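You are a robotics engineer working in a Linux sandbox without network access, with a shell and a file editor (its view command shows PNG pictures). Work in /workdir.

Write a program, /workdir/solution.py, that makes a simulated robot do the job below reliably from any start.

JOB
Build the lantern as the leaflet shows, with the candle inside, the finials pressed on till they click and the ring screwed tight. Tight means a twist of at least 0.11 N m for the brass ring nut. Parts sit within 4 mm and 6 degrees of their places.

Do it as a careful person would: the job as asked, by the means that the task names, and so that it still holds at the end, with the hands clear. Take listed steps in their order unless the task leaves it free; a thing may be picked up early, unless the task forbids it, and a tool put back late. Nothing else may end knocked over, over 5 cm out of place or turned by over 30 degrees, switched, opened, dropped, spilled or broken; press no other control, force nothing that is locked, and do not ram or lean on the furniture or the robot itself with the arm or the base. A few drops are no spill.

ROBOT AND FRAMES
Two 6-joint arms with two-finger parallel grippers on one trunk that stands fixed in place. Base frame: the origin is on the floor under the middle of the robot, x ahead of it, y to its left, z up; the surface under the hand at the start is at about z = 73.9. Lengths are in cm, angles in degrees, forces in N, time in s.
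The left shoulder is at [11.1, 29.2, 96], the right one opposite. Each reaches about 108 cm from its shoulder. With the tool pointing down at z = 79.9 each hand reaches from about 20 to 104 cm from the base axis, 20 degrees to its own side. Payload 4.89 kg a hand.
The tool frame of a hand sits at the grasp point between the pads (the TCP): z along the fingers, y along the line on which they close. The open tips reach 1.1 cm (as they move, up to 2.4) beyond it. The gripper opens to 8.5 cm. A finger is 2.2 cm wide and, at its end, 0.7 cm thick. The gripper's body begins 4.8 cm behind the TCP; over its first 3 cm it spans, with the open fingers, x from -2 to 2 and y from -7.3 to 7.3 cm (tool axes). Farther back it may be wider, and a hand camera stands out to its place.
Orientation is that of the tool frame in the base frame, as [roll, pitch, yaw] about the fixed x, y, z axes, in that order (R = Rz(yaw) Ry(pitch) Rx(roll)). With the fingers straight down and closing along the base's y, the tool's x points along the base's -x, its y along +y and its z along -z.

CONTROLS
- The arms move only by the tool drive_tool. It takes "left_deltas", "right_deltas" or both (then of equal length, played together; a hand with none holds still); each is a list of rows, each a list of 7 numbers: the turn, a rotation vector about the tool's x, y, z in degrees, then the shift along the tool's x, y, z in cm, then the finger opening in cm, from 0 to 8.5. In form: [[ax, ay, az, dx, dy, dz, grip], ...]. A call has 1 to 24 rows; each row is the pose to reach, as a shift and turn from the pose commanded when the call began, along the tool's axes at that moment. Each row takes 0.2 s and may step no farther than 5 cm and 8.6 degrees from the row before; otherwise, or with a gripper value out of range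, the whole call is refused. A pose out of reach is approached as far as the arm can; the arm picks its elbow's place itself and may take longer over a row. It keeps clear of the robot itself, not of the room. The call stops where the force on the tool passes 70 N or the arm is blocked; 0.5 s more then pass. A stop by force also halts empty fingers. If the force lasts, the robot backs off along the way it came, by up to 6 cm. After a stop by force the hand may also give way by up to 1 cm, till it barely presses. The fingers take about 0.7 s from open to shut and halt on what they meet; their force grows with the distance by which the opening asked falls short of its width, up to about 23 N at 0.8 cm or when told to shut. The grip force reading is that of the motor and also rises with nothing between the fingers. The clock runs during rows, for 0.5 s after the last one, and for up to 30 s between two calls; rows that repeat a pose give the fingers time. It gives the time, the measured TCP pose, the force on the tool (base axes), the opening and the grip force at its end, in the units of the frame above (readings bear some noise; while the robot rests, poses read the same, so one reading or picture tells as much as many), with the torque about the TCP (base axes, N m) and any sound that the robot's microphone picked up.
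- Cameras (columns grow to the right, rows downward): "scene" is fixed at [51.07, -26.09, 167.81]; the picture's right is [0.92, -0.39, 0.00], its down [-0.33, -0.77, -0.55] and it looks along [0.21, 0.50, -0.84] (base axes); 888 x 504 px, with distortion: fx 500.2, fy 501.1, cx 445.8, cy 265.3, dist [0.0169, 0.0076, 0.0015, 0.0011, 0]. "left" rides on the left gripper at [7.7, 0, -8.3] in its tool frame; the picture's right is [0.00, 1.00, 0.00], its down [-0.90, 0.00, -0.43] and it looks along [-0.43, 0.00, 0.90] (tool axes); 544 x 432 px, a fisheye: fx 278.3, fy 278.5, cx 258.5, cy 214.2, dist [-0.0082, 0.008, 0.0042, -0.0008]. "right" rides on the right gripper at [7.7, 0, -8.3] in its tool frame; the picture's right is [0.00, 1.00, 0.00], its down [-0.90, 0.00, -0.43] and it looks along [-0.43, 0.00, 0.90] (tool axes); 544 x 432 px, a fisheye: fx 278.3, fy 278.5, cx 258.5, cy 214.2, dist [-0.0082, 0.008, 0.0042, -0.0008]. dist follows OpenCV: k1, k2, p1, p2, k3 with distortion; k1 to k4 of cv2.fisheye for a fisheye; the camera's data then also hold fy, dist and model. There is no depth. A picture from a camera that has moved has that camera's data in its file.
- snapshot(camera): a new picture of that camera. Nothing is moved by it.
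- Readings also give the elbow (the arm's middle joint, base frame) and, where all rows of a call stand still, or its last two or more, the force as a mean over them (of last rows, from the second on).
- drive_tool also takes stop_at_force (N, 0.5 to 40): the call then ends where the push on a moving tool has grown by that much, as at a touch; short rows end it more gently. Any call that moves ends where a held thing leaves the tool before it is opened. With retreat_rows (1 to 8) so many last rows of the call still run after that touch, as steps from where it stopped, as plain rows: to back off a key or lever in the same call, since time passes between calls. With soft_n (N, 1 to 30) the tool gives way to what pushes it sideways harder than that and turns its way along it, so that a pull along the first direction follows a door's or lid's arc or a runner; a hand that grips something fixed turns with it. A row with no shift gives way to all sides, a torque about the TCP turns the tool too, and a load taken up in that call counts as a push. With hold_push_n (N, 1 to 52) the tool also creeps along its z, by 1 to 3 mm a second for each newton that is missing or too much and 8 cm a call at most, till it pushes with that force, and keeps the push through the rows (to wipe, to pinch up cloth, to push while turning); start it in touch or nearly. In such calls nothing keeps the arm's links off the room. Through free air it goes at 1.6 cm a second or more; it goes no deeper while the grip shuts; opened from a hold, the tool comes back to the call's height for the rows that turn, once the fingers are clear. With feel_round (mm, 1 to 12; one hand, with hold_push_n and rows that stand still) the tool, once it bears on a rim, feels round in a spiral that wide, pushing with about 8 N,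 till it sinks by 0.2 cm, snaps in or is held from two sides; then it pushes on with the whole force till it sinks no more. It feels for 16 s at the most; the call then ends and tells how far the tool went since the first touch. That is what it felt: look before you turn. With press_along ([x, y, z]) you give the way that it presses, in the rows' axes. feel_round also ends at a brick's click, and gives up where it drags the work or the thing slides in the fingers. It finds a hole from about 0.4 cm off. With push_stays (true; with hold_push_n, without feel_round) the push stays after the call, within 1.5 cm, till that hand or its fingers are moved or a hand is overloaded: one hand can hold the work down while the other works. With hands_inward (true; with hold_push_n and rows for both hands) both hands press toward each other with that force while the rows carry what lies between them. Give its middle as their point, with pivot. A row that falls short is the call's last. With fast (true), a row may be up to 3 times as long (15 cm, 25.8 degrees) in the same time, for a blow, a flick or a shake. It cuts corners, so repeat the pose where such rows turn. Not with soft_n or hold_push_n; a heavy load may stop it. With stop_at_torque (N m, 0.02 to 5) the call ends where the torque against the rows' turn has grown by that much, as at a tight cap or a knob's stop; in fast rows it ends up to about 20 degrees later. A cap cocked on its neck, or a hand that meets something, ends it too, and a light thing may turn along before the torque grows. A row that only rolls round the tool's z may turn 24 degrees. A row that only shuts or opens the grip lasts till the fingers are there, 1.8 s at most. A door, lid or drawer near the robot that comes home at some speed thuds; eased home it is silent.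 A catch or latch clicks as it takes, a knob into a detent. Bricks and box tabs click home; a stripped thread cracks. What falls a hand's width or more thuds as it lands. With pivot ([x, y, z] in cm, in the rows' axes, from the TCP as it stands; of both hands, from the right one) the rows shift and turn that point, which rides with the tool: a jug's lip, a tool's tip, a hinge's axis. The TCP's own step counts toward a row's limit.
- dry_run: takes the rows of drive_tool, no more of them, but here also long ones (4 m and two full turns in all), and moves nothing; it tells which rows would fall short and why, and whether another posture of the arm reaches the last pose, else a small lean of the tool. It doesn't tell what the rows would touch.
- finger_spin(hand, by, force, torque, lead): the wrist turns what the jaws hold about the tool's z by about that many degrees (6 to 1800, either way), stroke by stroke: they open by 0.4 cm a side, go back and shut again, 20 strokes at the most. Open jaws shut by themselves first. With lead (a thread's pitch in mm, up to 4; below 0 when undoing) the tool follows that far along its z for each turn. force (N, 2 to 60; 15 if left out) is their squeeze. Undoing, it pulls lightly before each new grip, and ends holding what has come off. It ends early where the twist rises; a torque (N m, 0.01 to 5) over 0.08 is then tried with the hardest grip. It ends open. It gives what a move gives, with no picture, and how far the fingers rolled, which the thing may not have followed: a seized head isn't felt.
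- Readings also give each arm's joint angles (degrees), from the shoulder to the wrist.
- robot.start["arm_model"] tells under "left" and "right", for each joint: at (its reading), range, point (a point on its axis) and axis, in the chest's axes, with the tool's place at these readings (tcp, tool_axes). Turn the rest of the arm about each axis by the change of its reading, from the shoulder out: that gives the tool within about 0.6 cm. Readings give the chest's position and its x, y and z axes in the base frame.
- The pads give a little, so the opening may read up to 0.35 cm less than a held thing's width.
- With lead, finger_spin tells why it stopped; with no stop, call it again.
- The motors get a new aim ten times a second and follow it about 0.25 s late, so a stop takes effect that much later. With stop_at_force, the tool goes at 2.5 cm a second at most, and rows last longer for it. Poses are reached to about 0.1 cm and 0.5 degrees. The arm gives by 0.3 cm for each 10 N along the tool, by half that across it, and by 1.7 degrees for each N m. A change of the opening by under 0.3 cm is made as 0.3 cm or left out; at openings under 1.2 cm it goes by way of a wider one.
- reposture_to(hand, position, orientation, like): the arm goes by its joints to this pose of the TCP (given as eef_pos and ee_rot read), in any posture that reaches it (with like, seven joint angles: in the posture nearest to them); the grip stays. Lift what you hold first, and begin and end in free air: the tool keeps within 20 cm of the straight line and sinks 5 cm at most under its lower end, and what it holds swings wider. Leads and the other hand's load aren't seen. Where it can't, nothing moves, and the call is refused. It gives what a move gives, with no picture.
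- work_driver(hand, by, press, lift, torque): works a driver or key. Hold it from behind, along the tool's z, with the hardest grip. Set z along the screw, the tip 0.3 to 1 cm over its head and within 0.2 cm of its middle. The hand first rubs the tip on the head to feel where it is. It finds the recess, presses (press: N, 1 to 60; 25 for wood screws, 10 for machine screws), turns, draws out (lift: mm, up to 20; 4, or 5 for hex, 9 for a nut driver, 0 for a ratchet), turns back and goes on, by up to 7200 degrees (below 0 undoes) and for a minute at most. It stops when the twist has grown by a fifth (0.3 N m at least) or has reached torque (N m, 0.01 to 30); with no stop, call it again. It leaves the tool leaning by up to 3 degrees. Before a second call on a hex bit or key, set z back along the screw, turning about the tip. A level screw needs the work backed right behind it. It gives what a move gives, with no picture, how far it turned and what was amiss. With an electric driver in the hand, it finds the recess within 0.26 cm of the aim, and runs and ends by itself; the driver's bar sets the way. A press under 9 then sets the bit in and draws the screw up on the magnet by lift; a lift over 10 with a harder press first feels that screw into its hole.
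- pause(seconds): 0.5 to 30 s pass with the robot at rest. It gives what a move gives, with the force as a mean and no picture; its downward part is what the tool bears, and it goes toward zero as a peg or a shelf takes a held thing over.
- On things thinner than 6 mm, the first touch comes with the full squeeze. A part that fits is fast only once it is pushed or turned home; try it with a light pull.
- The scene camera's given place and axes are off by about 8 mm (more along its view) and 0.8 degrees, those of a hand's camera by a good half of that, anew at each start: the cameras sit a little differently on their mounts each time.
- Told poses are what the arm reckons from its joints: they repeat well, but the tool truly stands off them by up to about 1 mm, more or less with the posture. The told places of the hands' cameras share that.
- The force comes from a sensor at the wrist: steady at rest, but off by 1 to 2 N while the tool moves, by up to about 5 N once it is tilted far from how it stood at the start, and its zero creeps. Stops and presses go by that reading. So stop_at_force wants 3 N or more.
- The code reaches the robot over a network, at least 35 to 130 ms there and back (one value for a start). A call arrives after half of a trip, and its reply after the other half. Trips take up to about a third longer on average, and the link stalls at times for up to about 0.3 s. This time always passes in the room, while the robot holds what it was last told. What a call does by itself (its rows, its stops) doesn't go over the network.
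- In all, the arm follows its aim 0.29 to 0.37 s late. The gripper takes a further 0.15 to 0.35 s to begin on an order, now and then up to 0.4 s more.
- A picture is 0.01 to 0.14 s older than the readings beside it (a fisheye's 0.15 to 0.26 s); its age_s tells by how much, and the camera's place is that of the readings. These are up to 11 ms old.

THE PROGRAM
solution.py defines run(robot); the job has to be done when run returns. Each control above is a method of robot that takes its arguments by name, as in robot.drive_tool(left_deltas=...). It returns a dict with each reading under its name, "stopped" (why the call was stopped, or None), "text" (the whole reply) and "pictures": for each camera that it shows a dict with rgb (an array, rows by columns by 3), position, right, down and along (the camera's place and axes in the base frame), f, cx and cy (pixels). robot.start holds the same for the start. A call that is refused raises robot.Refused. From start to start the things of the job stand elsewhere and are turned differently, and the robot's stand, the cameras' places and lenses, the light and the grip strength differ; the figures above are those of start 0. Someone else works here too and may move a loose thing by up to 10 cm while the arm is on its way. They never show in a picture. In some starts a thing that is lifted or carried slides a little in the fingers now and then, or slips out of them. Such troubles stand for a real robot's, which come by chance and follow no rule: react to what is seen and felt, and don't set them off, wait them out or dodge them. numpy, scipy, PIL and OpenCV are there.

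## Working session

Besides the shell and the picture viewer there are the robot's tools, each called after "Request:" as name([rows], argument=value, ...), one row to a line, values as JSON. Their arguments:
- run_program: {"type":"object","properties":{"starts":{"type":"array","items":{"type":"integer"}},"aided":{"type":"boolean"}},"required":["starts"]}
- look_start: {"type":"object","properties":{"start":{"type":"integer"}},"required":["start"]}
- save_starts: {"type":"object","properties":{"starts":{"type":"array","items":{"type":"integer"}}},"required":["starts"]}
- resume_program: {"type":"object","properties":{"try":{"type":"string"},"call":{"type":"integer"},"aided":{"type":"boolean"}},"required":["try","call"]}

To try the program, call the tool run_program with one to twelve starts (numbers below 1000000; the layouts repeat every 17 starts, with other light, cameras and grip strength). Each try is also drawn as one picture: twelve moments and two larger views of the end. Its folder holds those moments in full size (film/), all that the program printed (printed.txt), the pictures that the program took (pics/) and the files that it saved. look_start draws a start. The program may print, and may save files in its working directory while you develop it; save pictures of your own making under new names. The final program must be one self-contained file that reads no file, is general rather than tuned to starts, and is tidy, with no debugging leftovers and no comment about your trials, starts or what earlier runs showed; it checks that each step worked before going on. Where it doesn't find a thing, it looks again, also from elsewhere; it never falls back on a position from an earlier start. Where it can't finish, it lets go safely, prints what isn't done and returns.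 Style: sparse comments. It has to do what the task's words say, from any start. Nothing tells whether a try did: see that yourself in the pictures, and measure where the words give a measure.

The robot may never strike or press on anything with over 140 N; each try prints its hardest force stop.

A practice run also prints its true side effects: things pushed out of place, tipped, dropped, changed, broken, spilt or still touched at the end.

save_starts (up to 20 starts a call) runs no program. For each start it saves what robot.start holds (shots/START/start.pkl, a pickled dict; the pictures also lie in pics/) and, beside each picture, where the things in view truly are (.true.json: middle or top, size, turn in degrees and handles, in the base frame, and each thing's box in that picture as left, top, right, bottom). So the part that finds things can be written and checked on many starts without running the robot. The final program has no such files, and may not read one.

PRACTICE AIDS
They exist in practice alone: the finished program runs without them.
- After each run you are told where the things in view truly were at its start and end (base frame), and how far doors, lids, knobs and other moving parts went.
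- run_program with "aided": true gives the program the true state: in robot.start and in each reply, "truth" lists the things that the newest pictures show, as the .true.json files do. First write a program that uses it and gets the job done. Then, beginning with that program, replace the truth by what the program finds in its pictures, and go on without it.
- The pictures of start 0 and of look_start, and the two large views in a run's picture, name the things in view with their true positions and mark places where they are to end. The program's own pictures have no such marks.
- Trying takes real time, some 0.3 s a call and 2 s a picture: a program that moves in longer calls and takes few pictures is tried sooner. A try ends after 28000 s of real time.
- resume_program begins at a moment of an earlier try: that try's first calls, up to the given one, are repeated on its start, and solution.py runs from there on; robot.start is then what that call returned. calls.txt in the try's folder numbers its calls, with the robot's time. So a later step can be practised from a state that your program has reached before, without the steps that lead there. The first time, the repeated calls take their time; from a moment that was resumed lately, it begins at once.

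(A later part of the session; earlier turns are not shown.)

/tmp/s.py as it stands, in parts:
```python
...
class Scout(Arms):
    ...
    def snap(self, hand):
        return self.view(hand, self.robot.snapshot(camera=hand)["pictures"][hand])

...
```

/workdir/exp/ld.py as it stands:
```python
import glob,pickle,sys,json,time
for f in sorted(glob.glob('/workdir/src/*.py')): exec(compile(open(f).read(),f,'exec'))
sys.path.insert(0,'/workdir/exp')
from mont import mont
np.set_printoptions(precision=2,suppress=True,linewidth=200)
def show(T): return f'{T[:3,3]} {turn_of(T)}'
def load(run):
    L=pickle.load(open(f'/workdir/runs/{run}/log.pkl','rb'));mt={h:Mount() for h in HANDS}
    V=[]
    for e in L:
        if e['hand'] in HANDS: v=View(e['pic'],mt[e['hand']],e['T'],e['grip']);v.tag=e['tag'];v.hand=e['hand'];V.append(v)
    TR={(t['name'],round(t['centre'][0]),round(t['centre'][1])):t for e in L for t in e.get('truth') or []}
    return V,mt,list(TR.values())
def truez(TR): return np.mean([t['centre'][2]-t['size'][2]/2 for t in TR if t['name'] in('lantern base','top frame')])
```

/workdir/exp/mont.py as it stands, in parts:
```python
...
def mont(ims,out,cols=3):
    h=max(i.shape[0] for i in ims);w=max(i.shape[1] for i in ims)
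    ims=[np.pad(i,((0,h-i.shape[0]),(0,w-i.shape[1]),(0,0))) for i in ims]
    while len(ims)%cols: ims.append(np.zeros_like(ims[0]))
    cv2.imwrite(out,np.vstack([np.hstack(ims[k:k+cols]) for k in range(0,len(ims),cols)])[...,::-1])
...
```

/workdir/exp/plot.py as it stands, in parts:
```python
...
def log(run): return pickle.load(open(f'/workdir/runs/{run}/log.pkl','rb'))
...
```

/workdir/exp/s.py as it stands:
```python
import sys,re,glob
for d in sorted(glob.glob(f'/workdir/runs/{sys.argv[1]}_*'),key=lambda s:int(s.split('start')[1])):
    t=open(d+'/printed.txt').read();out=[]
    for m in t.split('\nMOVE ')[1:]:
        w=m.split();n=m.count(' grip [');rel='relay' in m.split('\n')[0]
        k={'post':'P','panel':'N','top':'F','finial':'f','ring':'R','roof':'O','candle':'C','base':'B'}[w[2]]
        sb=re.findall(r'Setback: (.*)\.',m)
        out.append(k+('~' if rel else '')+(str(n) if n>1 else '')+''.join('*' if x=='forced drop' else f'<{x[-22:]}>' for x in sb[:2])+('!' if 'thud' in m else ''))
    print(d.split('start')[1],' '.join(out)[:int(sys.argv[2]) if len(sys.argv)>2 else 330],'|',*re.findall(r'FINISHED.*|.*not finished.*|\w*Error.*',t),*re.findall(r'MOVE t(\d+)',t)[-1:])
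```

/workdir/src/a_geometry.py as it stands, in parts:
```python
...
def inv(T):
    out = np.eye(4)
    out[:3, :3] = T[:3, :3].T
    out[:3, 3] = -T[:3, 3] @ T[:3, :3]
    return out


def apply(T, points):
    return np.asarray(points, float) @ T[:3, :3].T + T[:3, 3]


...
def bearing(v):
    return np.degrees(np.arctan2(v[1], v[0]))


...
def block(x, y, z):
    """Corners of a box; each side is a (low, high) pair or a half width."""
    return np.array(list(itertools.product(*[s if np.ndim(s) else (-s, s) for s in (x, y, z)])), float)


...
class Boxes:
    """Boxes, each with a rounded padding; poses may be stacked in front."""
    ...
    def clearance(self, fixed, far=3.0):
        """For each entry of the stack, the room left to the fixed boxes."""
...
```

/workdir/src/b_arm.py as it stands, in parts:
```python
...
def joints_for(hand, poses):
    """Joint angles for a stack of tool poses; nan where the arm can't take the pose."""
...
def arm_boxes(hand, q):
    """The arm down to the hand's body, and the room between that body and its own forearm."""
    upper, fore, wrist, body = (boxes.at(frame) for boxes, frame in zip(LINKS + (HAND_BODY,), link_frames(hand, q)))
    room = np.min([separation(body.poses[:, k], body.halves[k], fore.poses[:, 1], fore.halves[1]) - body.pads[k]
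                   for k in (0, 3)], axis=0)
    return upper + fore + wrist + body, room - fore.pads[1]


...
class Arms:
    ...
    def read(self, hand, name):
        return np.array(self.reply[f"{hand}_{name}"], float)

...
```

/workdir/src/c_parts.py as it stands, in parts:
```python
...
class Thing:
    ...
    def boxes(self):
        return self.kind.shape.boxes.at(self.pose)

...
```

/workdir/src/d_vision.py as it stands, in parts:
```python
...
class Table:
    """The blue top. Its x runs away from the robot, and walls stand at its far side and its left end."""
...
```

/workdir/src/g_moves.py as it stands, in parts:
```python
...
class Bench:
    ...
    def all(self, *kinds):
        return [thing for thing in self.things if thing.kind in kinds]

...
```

Request:
run_program(starts=[43,44,45,46,47,48,49,50], aided=true)

```text
start 43: the program ran to its end; ended at 31 s after 16 calls; force stops 0; side effects: none; picture: runs/041_start43/film.png
truly, at the start (base frame, cm): lantern base middle [87.1, 0.4, 74.9], turned -96.0 degrees; grooved post middle [96.8, 31.8, 81.4], turned -107.0 degrees; lantern panel middle [88.8, -16.3, 79.8], turned -12.0 degrees; grooved post middle [95.2, 26.4, 81.4], turned 73.0 degrees; lantern panel middle [87.9, -20.8, 79.8], turned -12.0 degrees; grooved post middle [93.5, 21.1, 81.4], turned -17.0 degrees; lantern panel middle [86.9, -25.3, 79.8], turned -12.0 degrees; grooved post middle [91.9, 15.7, 81.4], turned 163.0 degrees; lantern panel middle [86.0, -29.8, 79.8], turned -12.0 degrees; battery candle middle [66.9, 9.5, 76.5], turned -1.0 degrees; top frame middle [67.2, -6.0, 74.2], turned 104.0 degrees; lantern roof middle [68.2, -25.6, 76.7], turned 128.0 degrees; pointed finial middle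 [81.1, 34.8, 74.5], turned 168.0 degrees; pointed finial middle [88.7, 45.8, 74.5], turned -93.0 degrees; pointed finial middle [91.6, 39.9, 74.5], turned -132.0 degrees; pointed finial middle [77.1, 10.4, 74.5], turned 110.0 degrees
truly, at the end (base frame, cm): lantern base middle [87.1, 0.4, 74.9], turned -96.0 degrees; grooved post middle [96.8, 31.8, 81.4], turned -107.0 degrees; lantern panel middle [88.8, -16.3, 79.8], turned -12.0 degrees; grooved post middle [95.2, 26.4, 81.4], turned 73.0 degrees; lantern panel middle [87.9, -20.8, 79.8], turned -12.0 degrees; grooved post middle [93.5, 21.1, 81.4], turned -17.0 degrees; lantern panel middle [86.9, -25.3, 79.8], turned -12.0 degrees; grooved post middle [91.9, 15.7, 81.4], turned 163.0 degrees; lantern panel middle [86.0, -29.8, 79.8], turned -12.0 degrees; battery candle middle [66.9, 9.5, 76.5], turned -1.0 degrees; top frame middle [67.2, -6.0, 74.2], turned 104.0 degrees; lantern roof middle [68.2, -25.6, 76.7], turned 128.0 degrees; pointed finial middle [81.1, 34.8, 74.5], turned 168.0 degrees; pointed finial middle [88.7, 45.8, 74.5], turned -93.0 degrees; pointed finial middle [91.6, 39.9, 74.5], turned -132.0 degrees; pointed finial middle [77.1, 10.4, 74.5], turned 110.0 degrees

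start 44: the program ran to its end; ended at 1733 s after 803 calls; force stops 0; side effects: none; picture: runs/041_start44/film.png
truly, at the start (base frame, cm): lantern base middle [85.6, 7.9, 75.8], turned 98.0 degrees; grooved post middle [86.7, 42.6, 82.3], turned -76.0 degrees; lantern panel middle [91.0, -7.3, 80.7], turned 33.0 degrees; grooved post middle [88.1, 37.2, 82.3], turned 104.0 degrees; lantern panel middle [93.6, -11.1, 80.7], turned 33.0 degrees; grooved post middle [89.5, 31.8, 82.3], turned 14.0 degrees; lantern panel middle [96.1, -15.0, 80.7], turned 33.0 degrees; grooved post middle [90.9, 26.4, 82.3], turned -166.0 degrees; lantern panel middle [98.6, -18.9, 80.7], turned 33.0 degrees; battery candle middle [64.4, 13.3, 77.4], turned 151.0 degrees; top frame middle [69.6, -12.7, 75.1], turned 175.0 degrees; lantern roof middle [67.9, -33.4, 77.6], turned 25.0 degrees; pointed finial middle [66.5, 25.8, 75.4], turned 24.0 degrees; pointed finial middle [79.9, 19.4, 75.4], turned 99.0 degrees; pointed finial middle [72.1, -0.7, 75.4], turned 177.0 degrees; pointed finial middle [67.0, -0.2, 75.4], turned 96.0 degrees
truly, at the end (base frame, cm): lantern base middle [71.4, -14.5, 75.8], turned 92.0 degrees; grooved post middle [75.7, -9.9, 82.9], turned -178.0 degrees; lantern panel middle [75.8, -14.4, 82.5], turned -88.0 degrees; grooved post middle [75.9, -18.8, 82.9], turned 92.0 degrees; lantern panel middle [71.5, -18.9, 82.5], turned -178.0 degrees; grooved post middle [66.8, -10.2, 82.9], turned -88.0 degrees; lantern panel middle [71.3, -10.1, 82.5], turned -178.0 degrees; grooved post middle [67.0, -19.0, 82.9], turned 0.0 degrees; lantern panel middle [66.9, -14.7, 82.5], turned 92.0 degrees; battery candle middle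 [71.4, -14.5, 78.4], turned 35.0 degrees; top frame middle [71.4, -14.5, 88.7], turned -89.0 degrees; lantern roof middle [71.4, -14.5, 91.4], turned 3.0 degrees; pointed finial middle [75.7, -9.9, 90.6], turned 144.0 degrees; pointed finial middle [76.0, -18.8, 90.6], turned 172.0 degrees; pointed finial middle [66.8, -10.2, 90.6], turned -174.0 degrees; pointed finial middle [67.0, -19.0, 90.6], turned -48.0 degrees

start 45: the program ran to its end; ended at 31 s after 18 calls; force stops 0; side effects: none; picture: runs/041_start45/film.png
truly, at the start (base frame, cm): lantern base middle [72.2, 22.9, 76.2], turned -95.0 degrees; grooved post middle [77.3, 60.2, 82.7], turned -60.0 degrees; lantern panel middle [90.6, 6.1, 81.1], turned 13.0 degrees; grooved post middle [80.1, 55.4, 82.7], turned 120.0 degrees; lantern panel middle [91.7, 1.6, 81.1], turned 13.0 degrees; grooved post middle [82.8, 50.5, 82.7], turned 30.0 degrees; lantern panel middle [92.7, -2.9, 81.1], turned 13.0 degrees; grooved post middle [85.6, 45.6, 82.7], turned -150.0 degrees; lantern panel middle [93.8, -7.3, 81.1], turned 13.0 degrees; battery candle middle [60.5, 38.7, 77.8], turned -147.0 degrees; top frame middle [74.9, 0.6, 75.5], turned -159.0 degrees; lantern roof middle [83.0, -17.5, 78.0], turned 40.0 degrees; pointed finial middle [73.9, 71.5, 75.8], turned 171.0 degrees; pointed finial middle [68.4, 44.5, 75.8], turned 132.0 degrees; pointed finial middle [85.0, 28.8, 75.8], turned 99.0 degrees; pointed finial middle [69.6, 34.4, 75.8], turned -75.0 degrees
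truly, at the end (base frame, cm): lantern base middle [72.2, 22.9, 76.2], turned -95.0 degrees; grooved post middle [77.3, 60.2, 82.7], turned -60.0 degrees; lantern panel middle [90.6, 6.1, 81.1], turned 13.0 degrees; grooved post middle [80.1, 55.4, 82.7], turned 120.0 degrees; lantern panel middle [91.7, 1.6, 81.1], turned 13.0 degrees; grooved post middle [82.8, 50.5, 82.7], turned 30.0 degrees; lantern panel middle [92.7, -2.9, 81.1], turned 13.0 degrees; grooved post middle [85.6, 45.6, 82.7], turned -150.0 degrees; lantern panel middle [93.8, -7.3, 81.1], turned 13.0 degrees; battery candle middle [60.5, 38.7, 77.8], turned -147.0 degrees; top frame middle [74.9, 0.6, 75.5], turned -159.0 degrees; lantern roof middle [83.0, -17.5, 78.0], turned 40.0 degrees; pointed finial middle [73.9, 71.5, 75.8], turned 171.0 degrees; pointed finial middle [68.4, 44.5, 75.8], turned 132.0 degrees; pointed finial middle [85.0, 28.8, 75.8], turned 99.0 degrees; pointed finial middle [69.6, 34.4, 75.8], turned -75.0 degrees

start 46: the program ran to its end; ended at 1612 s after 756 calls; force stops 0; side effects: la roof on the floor; picture: runs/041_start46/film.png
truly, at the start (base frame, cm): lantern base middle [86.0, 19.3, 75.5], turned -85.0 degrees; grooved post middle [88.8, 55.5, 82.0], turned -88.0 degrees; lantern panel middle [86.1, 3.6, 80.4], turned 27.0 degrees; grooved post middle [89.0, 49.9, 82.0], turned 92.0 degrees; lantern panel middle [88.2, -0.5, 80.4], turned 27.0 degrees; grooved post middle [89.1, 44.3, 82.0], turned 2.0 degrees; lantern panel middle [90.3, -4.6, 80.4], turned 27.0 degrees; grooved post middle [89.3, 38.8, 82.0], turned -178.0 degrees; lantern panel middle [92.4, -8.7, 80.4], turned 27.0 degrees; battery candle middle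 [92.4, 31.5, 77.1], turned 144.0 degrees; top frame middle [72.4, -4.7, 74.8], turned 125.0 degrees; lantern roof middle [70.7, 10.1, 77.4], turned -71.0 degrees; pointed finial middle [72.0, 41.5, 75.1], turned 118.0 degrees; pointed finial middle [83.1, 38.6, 75.1], turned 37.0 degrees; pointed finial middle [66.0, 38.5, 75.1], turned 118.0 degrees; pointed finial middle [70.1, 19.1, 75.1], turned 112.0 degrees
truly, at the end (base frame, cm): lantern base middle [74.1, -9.1, 75.5], turned -85.0 degrees; grooved post middle [69.3, -5.1, 82.6], turned -86.0 degrees; lantern panel middle [78.5, -8.7, 82.2], turned -85.0 degrees; grooved post middle [70.0, -13.8, 82.6], turned 4.0 degrees; lantern panel middle [74.5, -13.4, 82.2], turned 5.0 degrees; grooved post middle [78.8, -13.0, 82.6], turned 95.0 degrees; lantern panel middle [73.7, -4.7, 82.2], turned 5.0 degrees; grooved post middle [78.1, -4.3, 82.6], turned -175.0 degrees; lantern panel middle [69.6, -9.4, 82.2], turned -84.0 degrees; top frame middle [74.1, -9.1, 88.4], turned -85.0 degrees; lantern roof middle [92.5, -12.8, 3.4], turned 76.0 degrees; pointed finial middle [70.0, -13.8, 90.3], turned -177.0 degrees; pointed finial middle [69.3, -5.1, 90.3], turned 50.0 degrees; pointed finial middle [78.8, -13.0, 90.3], turned 178.0 degrees; pointed finial middle [78.1, -4.3, 90.3], turned 114.0 degrees; brass ring nut middle [70.4, 32.4, 75.0], turned -104.0 degrees

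start 47: the program ran to its end; ended at 1568 s after 776 calls; force stops 0; side effects: none; picture: runs/041_start47/film.png
truly, at the start (base frame, cm): lantern base middle [87.0, 24.3, 74.4], turned -173.0 degrees; grooved post middle [83.2, 59.4, 80.9], turned -79.0 degrees; lantern panel middle [86.3, -4.4, 79.3], turned -18.0 degrees; grooved post middle [84.2, 53.9, 80.9], turned 101.0 degrees; lantern panel middle [84.8, -8.8, 79.3], turned -18.0 degrees; grooved post middle [85.3, 48.4, 80.9], turned 11.0 degrees; lantern panel middle [83.4, -13.2, 79.3], turned -18.0 degrees; grooved post middle [86.3, 42.9, 80.9], turned -169.0 degrees; lantern panel middle [82.0, -17.5, 79.3], turned -18.0 degrees; battery candle middle [68.8, 38.4, 76.0], turned 166.0 degrees; top frame middle [71.9, 9.8, 73.7], turned -94.0 degrees; lantern roof middle [69.7, -5.7, 76.2], turned 86.0 degrees; pointed finial middle [67.1, 58.9, 74.0], turned 45.0 degrees; pointed finial middle [74.5, 21.3, 74.0], turned 77.0 degrees; pointed finial middle [62.0, 55.4, 74.0], turned 156.0 degrees; pointed finial middle [59.3, 39.2, 74.0], turned 121.0 degrees
truly, at the end (base frame, cm): lantern base middle [87.0, 24.4, 74.4], turned -173.0 degrees; grooved post middle [82.0, 28.2, 81.5], turned -83.0 degrees; lantern panel middle [91.3, 24.8, 81.1], turned -82.0 degrees; grooved post middle [91.9, 20.5, 81.5], turned 97.0 degrees; lantern panel middle [87.6, 19.9, 81.1], turned 7.0 degrees; grooved post middle [83.2, 19.4, 81.5], turned 6.0 degrees; lantern panel middle [86.5, 28.7, 81.1], turned 7.0 degrees; lantern panel middle [82.5, 23.9, 81.1], turned -82.0 degrees; top frame middle [87.0, 24.4, 87.3], turned -173.0 degrees; lantern roof middle [19.3, -10.3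, 7.6], turned -24.0 degrees; pointed finial middle [83.2, 19.4, 89.1], turned -150.0 degrees; pointed finial middle [90.8, 29.3, 89.1], turned 149.0 degrees; pointed finial middle [91.9, 20.5, 89.1], turned -154.0 degrees; brass ring nut middle [67.3, 22.7, 73.8], turned -161.0 degrees

start 48: the program ran to its end; ended at 1468 s after 674 calls; force stops 0; side effects: none; picture: runs/041_start48/film.png
truly, at the start (base frame, cm): lantern base middle [79.5, 9.5, 75.9], turned -20.0 degrees; grooved post middle [85.7, 44.9, 82.4], turned -72.0 degrees; lantern panel middle [93.5, -12.1, 80.8], turned 0.0 degrees; grooved post middle [87.4, 39.6, 82.4], turned 108.0 degrees; lantern panel middle [93.5, -16.7, 80.8], turned 0.0 degrees; grooved post middle [89.0, 34.3, 82.4], turned 18.0 degrees; lantern panel middle [93.5, -21.3, 80.8], turned 0.0 degrees; grooved post middle [90.7, 28.9, 82.4], turned -162.0 degrees; lantern panel middle [93.5, -25.9, 80.8], turned 0.0 degrees; battery candle middle [71.7, 42.3, 77.6], turned -145.0 degrees; top frame middle [72.6, -10.8, 75.2], turned -108.0 degrees; lantern roof middle [78.6, -30.7, 77.8], turned -133.0 degrees; pointed finial middle [70.5, 22.2, 75.6], turned 116.0 degrees; pointed finial middle [87.3, 51.1, 75.6], turned -120.0 degrees; pointed finial middle [71.1, 32.4, 75.6], turned 106.0 degrees; pointed finial middle [84.5, -3.3, 75.6], turned 179.0 degrees
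truly, at the end (base frame, cm): lantern base middle [72.8, -10.5, 75.9], turned 94.0 degrees; grooved post middle [68.1, -6.4, 83.0], turned -86.0 degrees; lantern panel middle [68.4, -10.7, 82.6], turned -87.0 degrees; grooved post middle [76.9, -5.8, 83.1], turned -176.0 degrees; lantern panel middle [72.5, -6.1, 82.6], turned 3.0 degrees; grooved post middle [77.5, -14.6, 83.0], turned 94.0 degrees; lantern panel middle [73.0, -14.9, 82.6], turned 3.0 degrees; grooved post middle [68.7, -15.2, 83.1], turned 4.0 degrees; lantern panel middle [77.2, -10.3, 82.6], turned -86.0 degrees; battery candle middle [72.8, -10.5, 78.6], turned -145.0 degrees; top frame middle [72.9, -10.5, 88.9], turned 3.0 degrees; lantern roof middle [72.9, -10.5, 91.6], turned -176.0 degrees; pointed finial middle [77.5, -14.6, 90.7], turned 172.0 degrees; pointed finial middle [76.9, -5.8, 90.7], turned 116.0 degrees; pointed finial middle [68.7, -15.2, 90.7], turned 115.0 degrees; pointed finial middle [68.1, -6.4, 90.7], turned 101.0 degrees

start 49: the program ran to its end; ended at 1531 s after 724 calls; force stops 0; side effects: la roof was dropped, not set down; la frame was dropped, not set down; la ring was dropped, not set down; picture: runs/041_start49/film.png
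truly, at the start (base frame, cm): lantern base middle [75.5, 32.8, 75.0], turned -70.0 degrees; grooved post middle [93.7, 39.2, 81.5], turned -107.0 degrees; lantern panel middle [88.2, -13.2, 79.9], turned 12.0 degrees; grooved post middle [92.1, 33.8, 81.5], turned 73.0 degrees; lantern panel middle [89.2, -17.7, 79.9], turned 12.0 degrees; grooved post middle [90.4, 28.5, 81.5], turned -17.0 degrees; lantern panel middle [90.1, -22.2, 79.9], turned 12.0 degrees; grooved post middle [88.8, 23.1, 81.5], turned 163.0 degrees; lantern panel middle [91.0, -26.7, 79.9], turned 12.0 degrees; battery candle middle [74.9, 2.4, 76.6], turned 134.0 degrees; top frame middle [73.9, -19.9, 74.3], turned 159.0 degrees; lantern roof middle [74.1, -43.2, 76.9], turned -119.0 degrees; pointed finial middle [70.4, 15.9, 74.6], turned 114.0 degrees; pointed finial middle [76.3, 11.6, 74.6], turned -142.0 degrees; pointed finial middle [102.1, 33.0, 74.6], turned 124.0 degrees; pointed finial middle [87.0, -4.9, 74.6], turned -46.0 degrees
truly, at the end (base frame, cm): lantern base middle [72.5, -14.9, 75.0], turned -140.0 degrees; grooved post middle [78.7, -15.5, 82.1], turned 129.0 degrees; lantern panel middle [75.3, -18.3, 81.7], turned 39.0 degrees; grooved post middle [71.8, -21.1, 82.1], turned 39.0 degrees; lantern panel middle [75.9, -12.1, 81.7], turned -51.0 degrees; grooved post middle [73.1, -8.7, 82.1], turned -140.0 degrees; lantern panel middle [69.7, -11.5, 81.7], turned 39.0 degrees; grooved post middle [66.3, -14.3, 82.1], turned -51.0 degrees; lantern panel middle [69.0, -17.7, 81.7], turned -51.0 degrees; battery candle middle [72.5, -14.9, 77.6], turned -1.0 degrees; top frame middle [72.5, -14.9, 87.9], turned -141.0 degrees; lantern roof middle [72.5,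 -14.9, 90.7], turned -141.0 degrees; pointed finial middle [73.1, -8.7, 89.8], turned 121.0 degrees; pointed finial middle [78.7, -15.5, 89.8], turned 120.0 degrees; pointed finial middle [71.8, -21.1, 89.8], turned -60.0 degrees; pointed finial middle [66.3, -14.3, 89.8], turned 164.0 degrees

start 50: the program ran to its end; ended at 1324 s after 591 calls; force stops 0; side effects: none; picture: runs/041_start50/film.png
truly, at the start (base frame, cm): lantern base middle [93.4, 21.7, 74.9], turned 0.0 degrees; grooved post middle [96.7, 53.5, 81.4], turned -102.0 degrees; lantern panel middle [90.2, -8.3, 79.8], turned 2.0 degrees; grooved post middle [95.5, 48.0, 81.4], turned 78.0 degrees; lantern panel middle [90.3, -12.9, 79.8], turned 2.0 degrees; grooved post middle [94.4, 42.5, 81.4], turned -12.0 degrees; lantern panel middle [90.4, -17.5, 79.8], turned 2.0 degrees; grooved post middle [93.3, 37.0, 81.4], turned 168.0 degrees; lantern panel middle [90.6, -22.1, 79.8], turned 2.0 degrees; battery candle middle [78.7, 33.4, 76.5], turned -10.0 degrees; top frame middle [74.4, 9.6, 74.2], turned 20.0 degrees; lantern roof middle [95.4, 5.3, 76.7], turned -113.0 degrees; pointed finial middle [78.3, 48.1, 74.5], turned -53.0 degrees; pointed finial middle [77.3, 55.9, 74.5], turned 27.0 degrees; pointed finial middle [72.6, 26.5, 74.5], turned 137.0 degrees; pointed finial middle [83.4, 35.2, 74.5], turned 110.0 degrees
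truly, at the end (base frame, cm): lantern base middle [75.9, -8.3, 74.9], turned 179.0 degrees; grooved post middle [80.2, -12.8, 82.0], turned 89.0 degrees; lantern panel middle [71.5, -8.2, 81.6], turned 88.0 degrees; grooved post middle [71.4, -12.6, 82.0], turned -1.0 degrees; lantern panel middle [75.8, -12.8, 81.6], turned -1.0 degrees; grooved post middle [71.6, -3.8, 82.0], turned -91.0 degrees; lantern panel middle [75.9, -3.9, 81.6], turned -2.0 degrees; grooved post middle [80.4, -4.0, 82.0], turned 179.0 degrees; lantern panel middle [80.3, -8.4, 81.6], turned -91.0 degrees; battery candle middle [75.9, -8.4, 77.5], turned -115.0 degrees; top frame middle [75.9, -8.4, 87.8], turned -2.0 degrees; lantern roof middle [75.8, -8.4, 90.5], turned -2.0 degrees; pointed finial middle [80.4, -4.0, 89.7], turned 110.0 degrees; pointed finial middle [71.4, -12.6, 89.7], turned -173.0 degrees; pointed finial middle [71.6, -3.8, 89.7], turned -159.0 degrees; pointed finial middle [80.2, -12.8, 89.7], turned -176.0 degrees
```

```bash
cd /workdir; python exp/s.py 041 600 | sed 's/<ped out of the fingers>/!/g'; for s in 43 45; do echo == $s; grep -v '^ *$' runs/041_start$s/printed.txt | cut -c1-200 | head -12; cat runs/041_start$s/calls.txt | tr '\n' ';' | sed 's/drive_tool/d/g; s/snapshot/S/g'; echo; done
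```

```text
43  |
44 F~ B~ C P* P P P P~! P~ P N N N N F* F*<e brought to its place> F f f~ f f f~ f O* O* O R~! R~ R! R~ R | FINISHED [] 1727.7 1507
45  |
46 F~ B~ C P P P* P~ P P N N N N F* F* F f f f f O*<e brought to its place> | FINISHED ['1 x roof to place'] 1606.5 933
47 C* C~ C P P P P* P2 N N N* N~ N~3 N N F* F* F f f~ f f~ f f~ f O*<e brought to its place> | FINISHED ['1 x roof to place'] 1567.9 1044
48 F~ B~ C P P P* P P N N N N F* F* F f f f~ f f~ f O* O* O~ O<se is not where it was> O R~ R | FINISHED [] 1463.8 1191
49 F~! F~ B~ C P P P P* P N N N N* N~ N F! F* F* F f f f~ f f~ f O* O! O R~ R~ R* R~ R~ R! R | FINISHED [] 1525.5 1314
50 B~* B~ C P P P P* P N N N N* N~ N F<me is not where it was> F* F f f f f~ f O* O* O R~ R | FINISHED [] 1321.0 1040
== 43
Not done: the lantern to build and check (the left arm did not get there: stopped in row 7 (left hand): the arm was blocked (forearm on something outside); the commanded pose is now the measured one).
END cpu 1
1 2.2 s d;2 4.6 s d;3 4.6 s S;4 7.7 s d;5 7.7 s S;6 11.6 s d;7 11.6 s S;8 14.0 s d;9 14.1 s S;10 17.9 s d;11 20.5 s d;12 20.6 s S;13 24.4 s d;14 24.5 s S;15 26.4 s d;16 30.8 s d;
== 45
Not done: the lantern to build and check (the left arm did not get there: stopped in row 6 (left hand): the arm was blocked (forearm on something outside); the commanded pose is now the measured one).
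END cpu 1
1 1.7 s d;2 4.2 s d;3 4.3 s S;4 7.2 s d;5 7.3 s S;6 10.8 s d;7 14.1 s d;8 14.2 s S;9 16.6 s d;10 16.6 s S;11 19.6 s d;12 19.6 s S;13 22.0 s d;14 22.1 s S;15 24.2 s d;16 24.3 s S;17 26.8 s d;18 31.3 s d;
```

```bash
cd /workdir && ls runs/041_start43/film runs/041_start45/film | tr '\n' ' '; cat > exp/t49.py <<'E'
exec(open('/workdir/exp/plot.py').read())
ims=[]
for run,ref in (('041_start43','039_start111'),('041_start45','040_start113')):
    L=log(run);R=log(ref)
    for e in (L[-1],R[0],R[-1]):
        P,h=e['table'];print(run,'corners',apply(P,block(*h,0))[::2,:2].round().tolist(),round(bearing(P[:3,0]),1))
    print([(e['hand'],joints_for(e['hand'],e['T']).round().tolist()) for e in L if e['hand']=='left'])
    F=sorted(glob.glob(f'runs/{run}/film/*'))
    ims+=[cv2.resize(cv2.imread(f)[...,::-1],None,fx=.6,fy=.6) for f in F[8:11]]
mont(ims,'v/a.png',3)
E
python exp/t49.py
```

```text
runs/041_start43/film: 00_0s.png 01_0s.png 02_8s.png 03_8s.png 04_14s.png 05_14s.png 06_21s.png 07_21s.png 08_26s.png 09_26s.png 10_31s.png 11_31s.png  runs/041_start45/film: 00_0s.png 01_0s.png 02_7s.png 03_7s.png 04_14s.png 05_14s.png 06_20s.png 07_20s.png 08_27s.png 09_27s.png 10_31s.png 11_31s.png 041_start43 corners [[52.0, -45.0], [67.0, 68.0], [113.0, -53.0], [128.0, 60.0]] -7.3
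041_start43 corners [[52.0, -45.0], [66.0, 68.0], [114.0, -53.0], [129.0, 59.0]] -7.5
041_start43 corners [[53.0, -45.0], [68.0, 64.0], [113.0, -53.0], [127.0, 56.0]] -7.5
[('left', [-2.0, 14.0, 93.0, 120.0, 82.0, 28.0]), ('left', [-13.0, 40.0, 64.0, 113.0, 62.0, 110.0])]
041_start45 corners [[66.0, -34.0], [43.0, 85.0], [131.0, -22.0], [108.0, 98.0]] 10.8
041_start45 corners [[69.0, -33.0], [48.0, 76.0], [128.0, -22.0], [107.0, 88.0]] 11.0
041_start45 corners [[70.0, -33.0], [48.0, 75.0], [129.0, -21.0], [107.0, 87.0]] 11.2
[('left', [1.0, 39.0, 56.0, 108.0, 83.0, 62.0]), ('left', [0.0, 33.0, 62.0, 87.0, 77.0, 89.0]), ('left', [-12.0, 32.0, 61.0, 78.0, 93.0, 139.0]), ('left', [-21.0, 26.0, 77.0, 112.0, 78.0, 159.0]), ('left', [-29.0, 29.0, 73.0, 115.0, 98.0, 151.0])]
```

View /workdir/v/a.png

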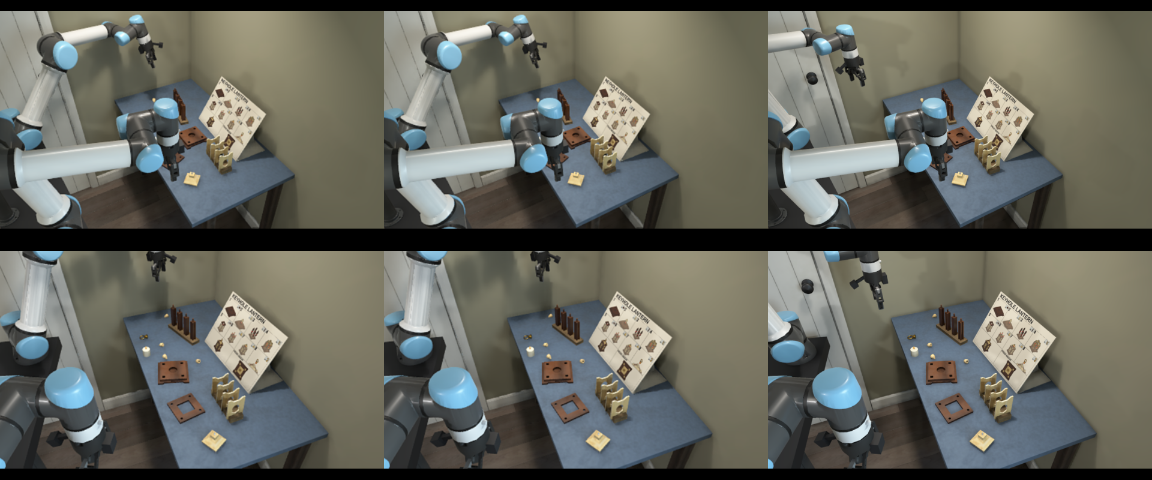

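```bash
cd /workdir && cat > exp/t50.py <<'E'
exec(open('/workdir/exp/plot.py').read())
D=collections.defaultdict(list)
def tab(e): t=Table.__new__(Table);t.pose,t.half=e['table'];t.doubt=0;return t
for f in sorted(glob.glob('runs/0[34]*_start*/log.pkl')):
    run=f.split('/')[1];L=log(run)
    if len(L)<20 or L[0]['things']: continue
    t0,t1=tab(L[0]),tab(L[-1]);W=t1.boxes();W=Boxes(W.poses[1:],W.halves[1:],W.pads[1:]*0)
    c=[arm_boxes(e['hand'],q[None])[0].clearance(W,20.)[0] if np.isfinite(q:=joints_for(e['hand'],e['T'])).all() else 20 for e in L]
    D[int(run.split('start')[1])%17].append((run,t0,t1,min(c[:16]),min(c[16:])))
pickle.dump({k:[(r[0],(r[2].pose,r[2].half)) for r in v] for k,v in D.items()},open('exp/tables.pkl','wb'))
for k,R in sorted(D.items()):
    F=inv(R[0][2].pose);ends=lambda t:np.array([apply(F@t.pose,[t.half[0],0,0])[0],apply(F@t.pose,[-t.half[0],t.half[1],0])[1]])
    m=np.median([ends(r[2]) for r in R],0);a=np.array([ends(r[1])-m for r in R]);b=np.array([ends(r[2])-m for r in R])
    print(k,'half',R[0][2].half.round(),'first far',a[:,0].round().astype(int),'left',a[:,1].round().astype(int),'final',abs(b).max(0).round(1),'room',round(min(r[3] for r in R),1),round(min(r[4] for r in R),1))
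E
python exp/t50.py
```

```text
0 half [30. 55.] first far [-3  1] left [0 1] final [0.1 0.1] room 8.4 2.7
1 half [30. 55.] first far [ 0  0  0 -1  0] left [-2  0  0 -1  1] final [0.1 0.5] room 0.9 0.3
2 half [30. 55.] first far [1 0 0 2] left [2 1 1 1] final [0.  0.2] room -0.4 1.0
3 half [30. 55.] first far [ 1 -3 -3  1] left [ 0 -1 -1  3] final [0.2 0.1] room 0.8 -0.1
4 half [30. 55.] first far [ -3 -23 -23   0] left [1 0 0 1] final [0.3 0.3] room -1.1 -0.1
5 half [30. 55.] first far [-14   1  -1] left [0 5 1] final [0.1 0.5] room -0.3 0.3
6 half [30. 55.] first far [-1 -1  0] left [3 3 0] final [0.2 0.2] room 7.5 0.2
7 half [30. 55.] first far [ 1 -2 -2  1  1] left [ 1  0  0  0 -3] final [0.2 0.2] room 0.9 0.3
8 half [30. 55.] first far [-1 -2 -2 -3  3] left [ 0  1  1 -1  3] final [0.1 0.3] room -0.8 0.1
9 half [30. 55.] first far [-1  1] left [-2  4] final [0.2 0. ] room 2.7 0.4
10 half [30. 55.] first far [-2 -1 -1  1] left [-1 -2  0  3] final [0.1 0.1] room 0.1 0.0
11 half [30. 55.] first far [-3  0] left [0 1] final [0. 0.] room 5.6 0.6
12 half [30. 55.] first far [  0 -22 -13] left [0 0 0] final [0.1 0.1] room 11.0 -0.1
13 half [30. 55.] first far [ 1  2 -2] left [ 1  3 -1] final [0.1 0.2] room 1.2 0.0
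14 half [30. 55.] first far [-1  1  1] left [0 0 2] final [0.  0.2] room 2.1 0.8
15 half [30. 55.] first far [ 1 -1  1] left [ 3 -1  2] final [0.1 0.1] room -0.9 0.5
16 half [30. 55.] first far [  0 -11  -1] left [ 4 -1  2] final [0.2 0. ] room -2.0 -0.1
```

Request:
save_starts(starts=[43,45,51,52,53,54,55,56,57,58,59,60,61,62,63,64,65,66,67,68])

```text
shots/43: start.pkl, pics/000_scene.true.json, pics/000_right.true.json, pics/000_left.true.json
shots/45: start.pkl, pics/000_scene.true.json, pics/000_right.true.json, pics/000_left.true.json
shots/51: start.pkl, pics/000_scene.true.json, pics/000_right.true.json, pics/000_left.true.json
shots/52: start.pkl, pics/000_scene.true.json, pics/000_right.true.json, pics/000_left.true.json
shots/53: start.pkl, pics/000_scene.true.json, pics/000_right.true.json, pics/000_left.true.json
shots/54: start.pkl, pics/000_scene.true.json, pics/000_right.true.json, pics/000_left.true.json
shots/55: start.pkl, pics/000_scene.true.json, pics/000_right.true.json, pics/000_left.true.json
shots/56: start.pkl, pics/000_scene.true.json, pics/000_right.true.json, pics/000_left.true.json
shots/57: start.pkl, pics/000_scene.true.json, pics/000_right.true.json, pics/000_left.true.json
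shots/58: start.pkl, pics/000_scene.true.json, pics/000_right.true.json, pics/000_left.true.json
shots/59: start.pkl, pics/000_scene.true.json, pics/000_right.true.json, pics/000_left.true.json
shots/60: start.pkl, pics/000_scene.true.json, pics/000_right.true.json, pics/000_left.true.json
shots/61: start.pkl, pics/000_scene.true.json, pics/000_right.true.json, pics/000_left.true.json
shots/62: start.pkl, pics/000_scene.true.json, pics/000_right.true.json, pics/000_left.true.json
shots/63: start.pkl, pics/000_scene.true.json, pics/000_right.true.json, pics/000_left.true.json
shots/64: start.pkl, pics/000_scene.true.json, pics/000_right.true.json, pics/000_left.true.json
shots/65: start.pkl, pics/000_scene.true.json, pics/000_right.true.json, pics/000_left.true.json
shots/66: start.pkl, pics/000_scene.true.json, pics/000_right.true.json, pics/000_left.true.json
shots/67: start.pkl, pics/000_scene.true.json, pics/000_right.true.json, pics/000_left.true.json
shots/68: start.pkl, pics/000_scene.true.json, pics/000_right.true.json, pics/000_left.true.json
```

Request:
save_starts(starts=[69,70,71,72,73,74,75,76,77,78,79,80,81,82,83,84,85,86,87,88])

```text
shots/69: start.pkl, pics/000_scene.true.json, pics/000_right.true.json, pics/000_left.true.json
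shots/70: start.pkl, pics/000_scene.true.json, pics/000_right.true.json, pics/000_left.true.json
shots/71: start.pkl, pics/000_scene.true.json, pics/000_right.true.json, pics/000_left.true.json
shots/72: start.pkl, pics/000_scene.true.json, pics/000_right.true.json, pics/000_left.true.json
shots/73: start.pkl, pics/000_scene.true.json, pics/000_right.true.json, pics/000_left.true.json
shots/74: start.pkl, pics/000_scene.true.json, pics/000_right.true.json, pics/000_left.true.json
shots/75: start.pkl, pics/000_scene.true.json, pics/000_right.true.json, pics/000_left.true.json
shots/76: start.pkl, pics/000_scene.true.json, pics/000_right.true.json, pics/000_left.true.json
shots/77: start.pkl, pics/000_scene.true.json, pics/000_right.true.json, pics/000_left.true.json
shots/78: start.pkl, pics/000_scene.true.json, pics/000_right.true.json, pics/000_left.true.json
shots/79: start.pkl, pics/000_scene.true.json, pics/000_right.true.json, pics/000_left.true.json
shots/80: start.pkl, pics/000_scene.true.json, pics/000_right.true.json, pics/000_left.true.json
shots/81: start.pkl, pics/000_scene.true.json, pics/000_right.true.json, pics/000_left.true.json
shots/82: start.pkl, pics/000_scene.true.json, pics/000_right.true.json, pics/000_left.true.json
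shots/83: start.pkl, pics/000_scene.true.json, pics/000_right.true.json, pics/000_left.true.json
shots/84: start.pkl, pics/000_scene.true.json, pics/000_right.true.json, pics/000_left.true.json
shots/85: start.pkl, pics/000_scene.true.json, pics/000_right.true.json, pics/000_left.true.json
shots/86: start.pkl, pics/000_scene.true.json, pics/000_right.true.json, pics/000_left.true.json
shots/87: start.pkl, pics/000_scene.true.json, pics/000_right.true.json, pics/000_left.true.json
shots/88: start.pkl, pics/000_scene.true.json, pics/000_right.true.json, pics/000_left.true.json
```

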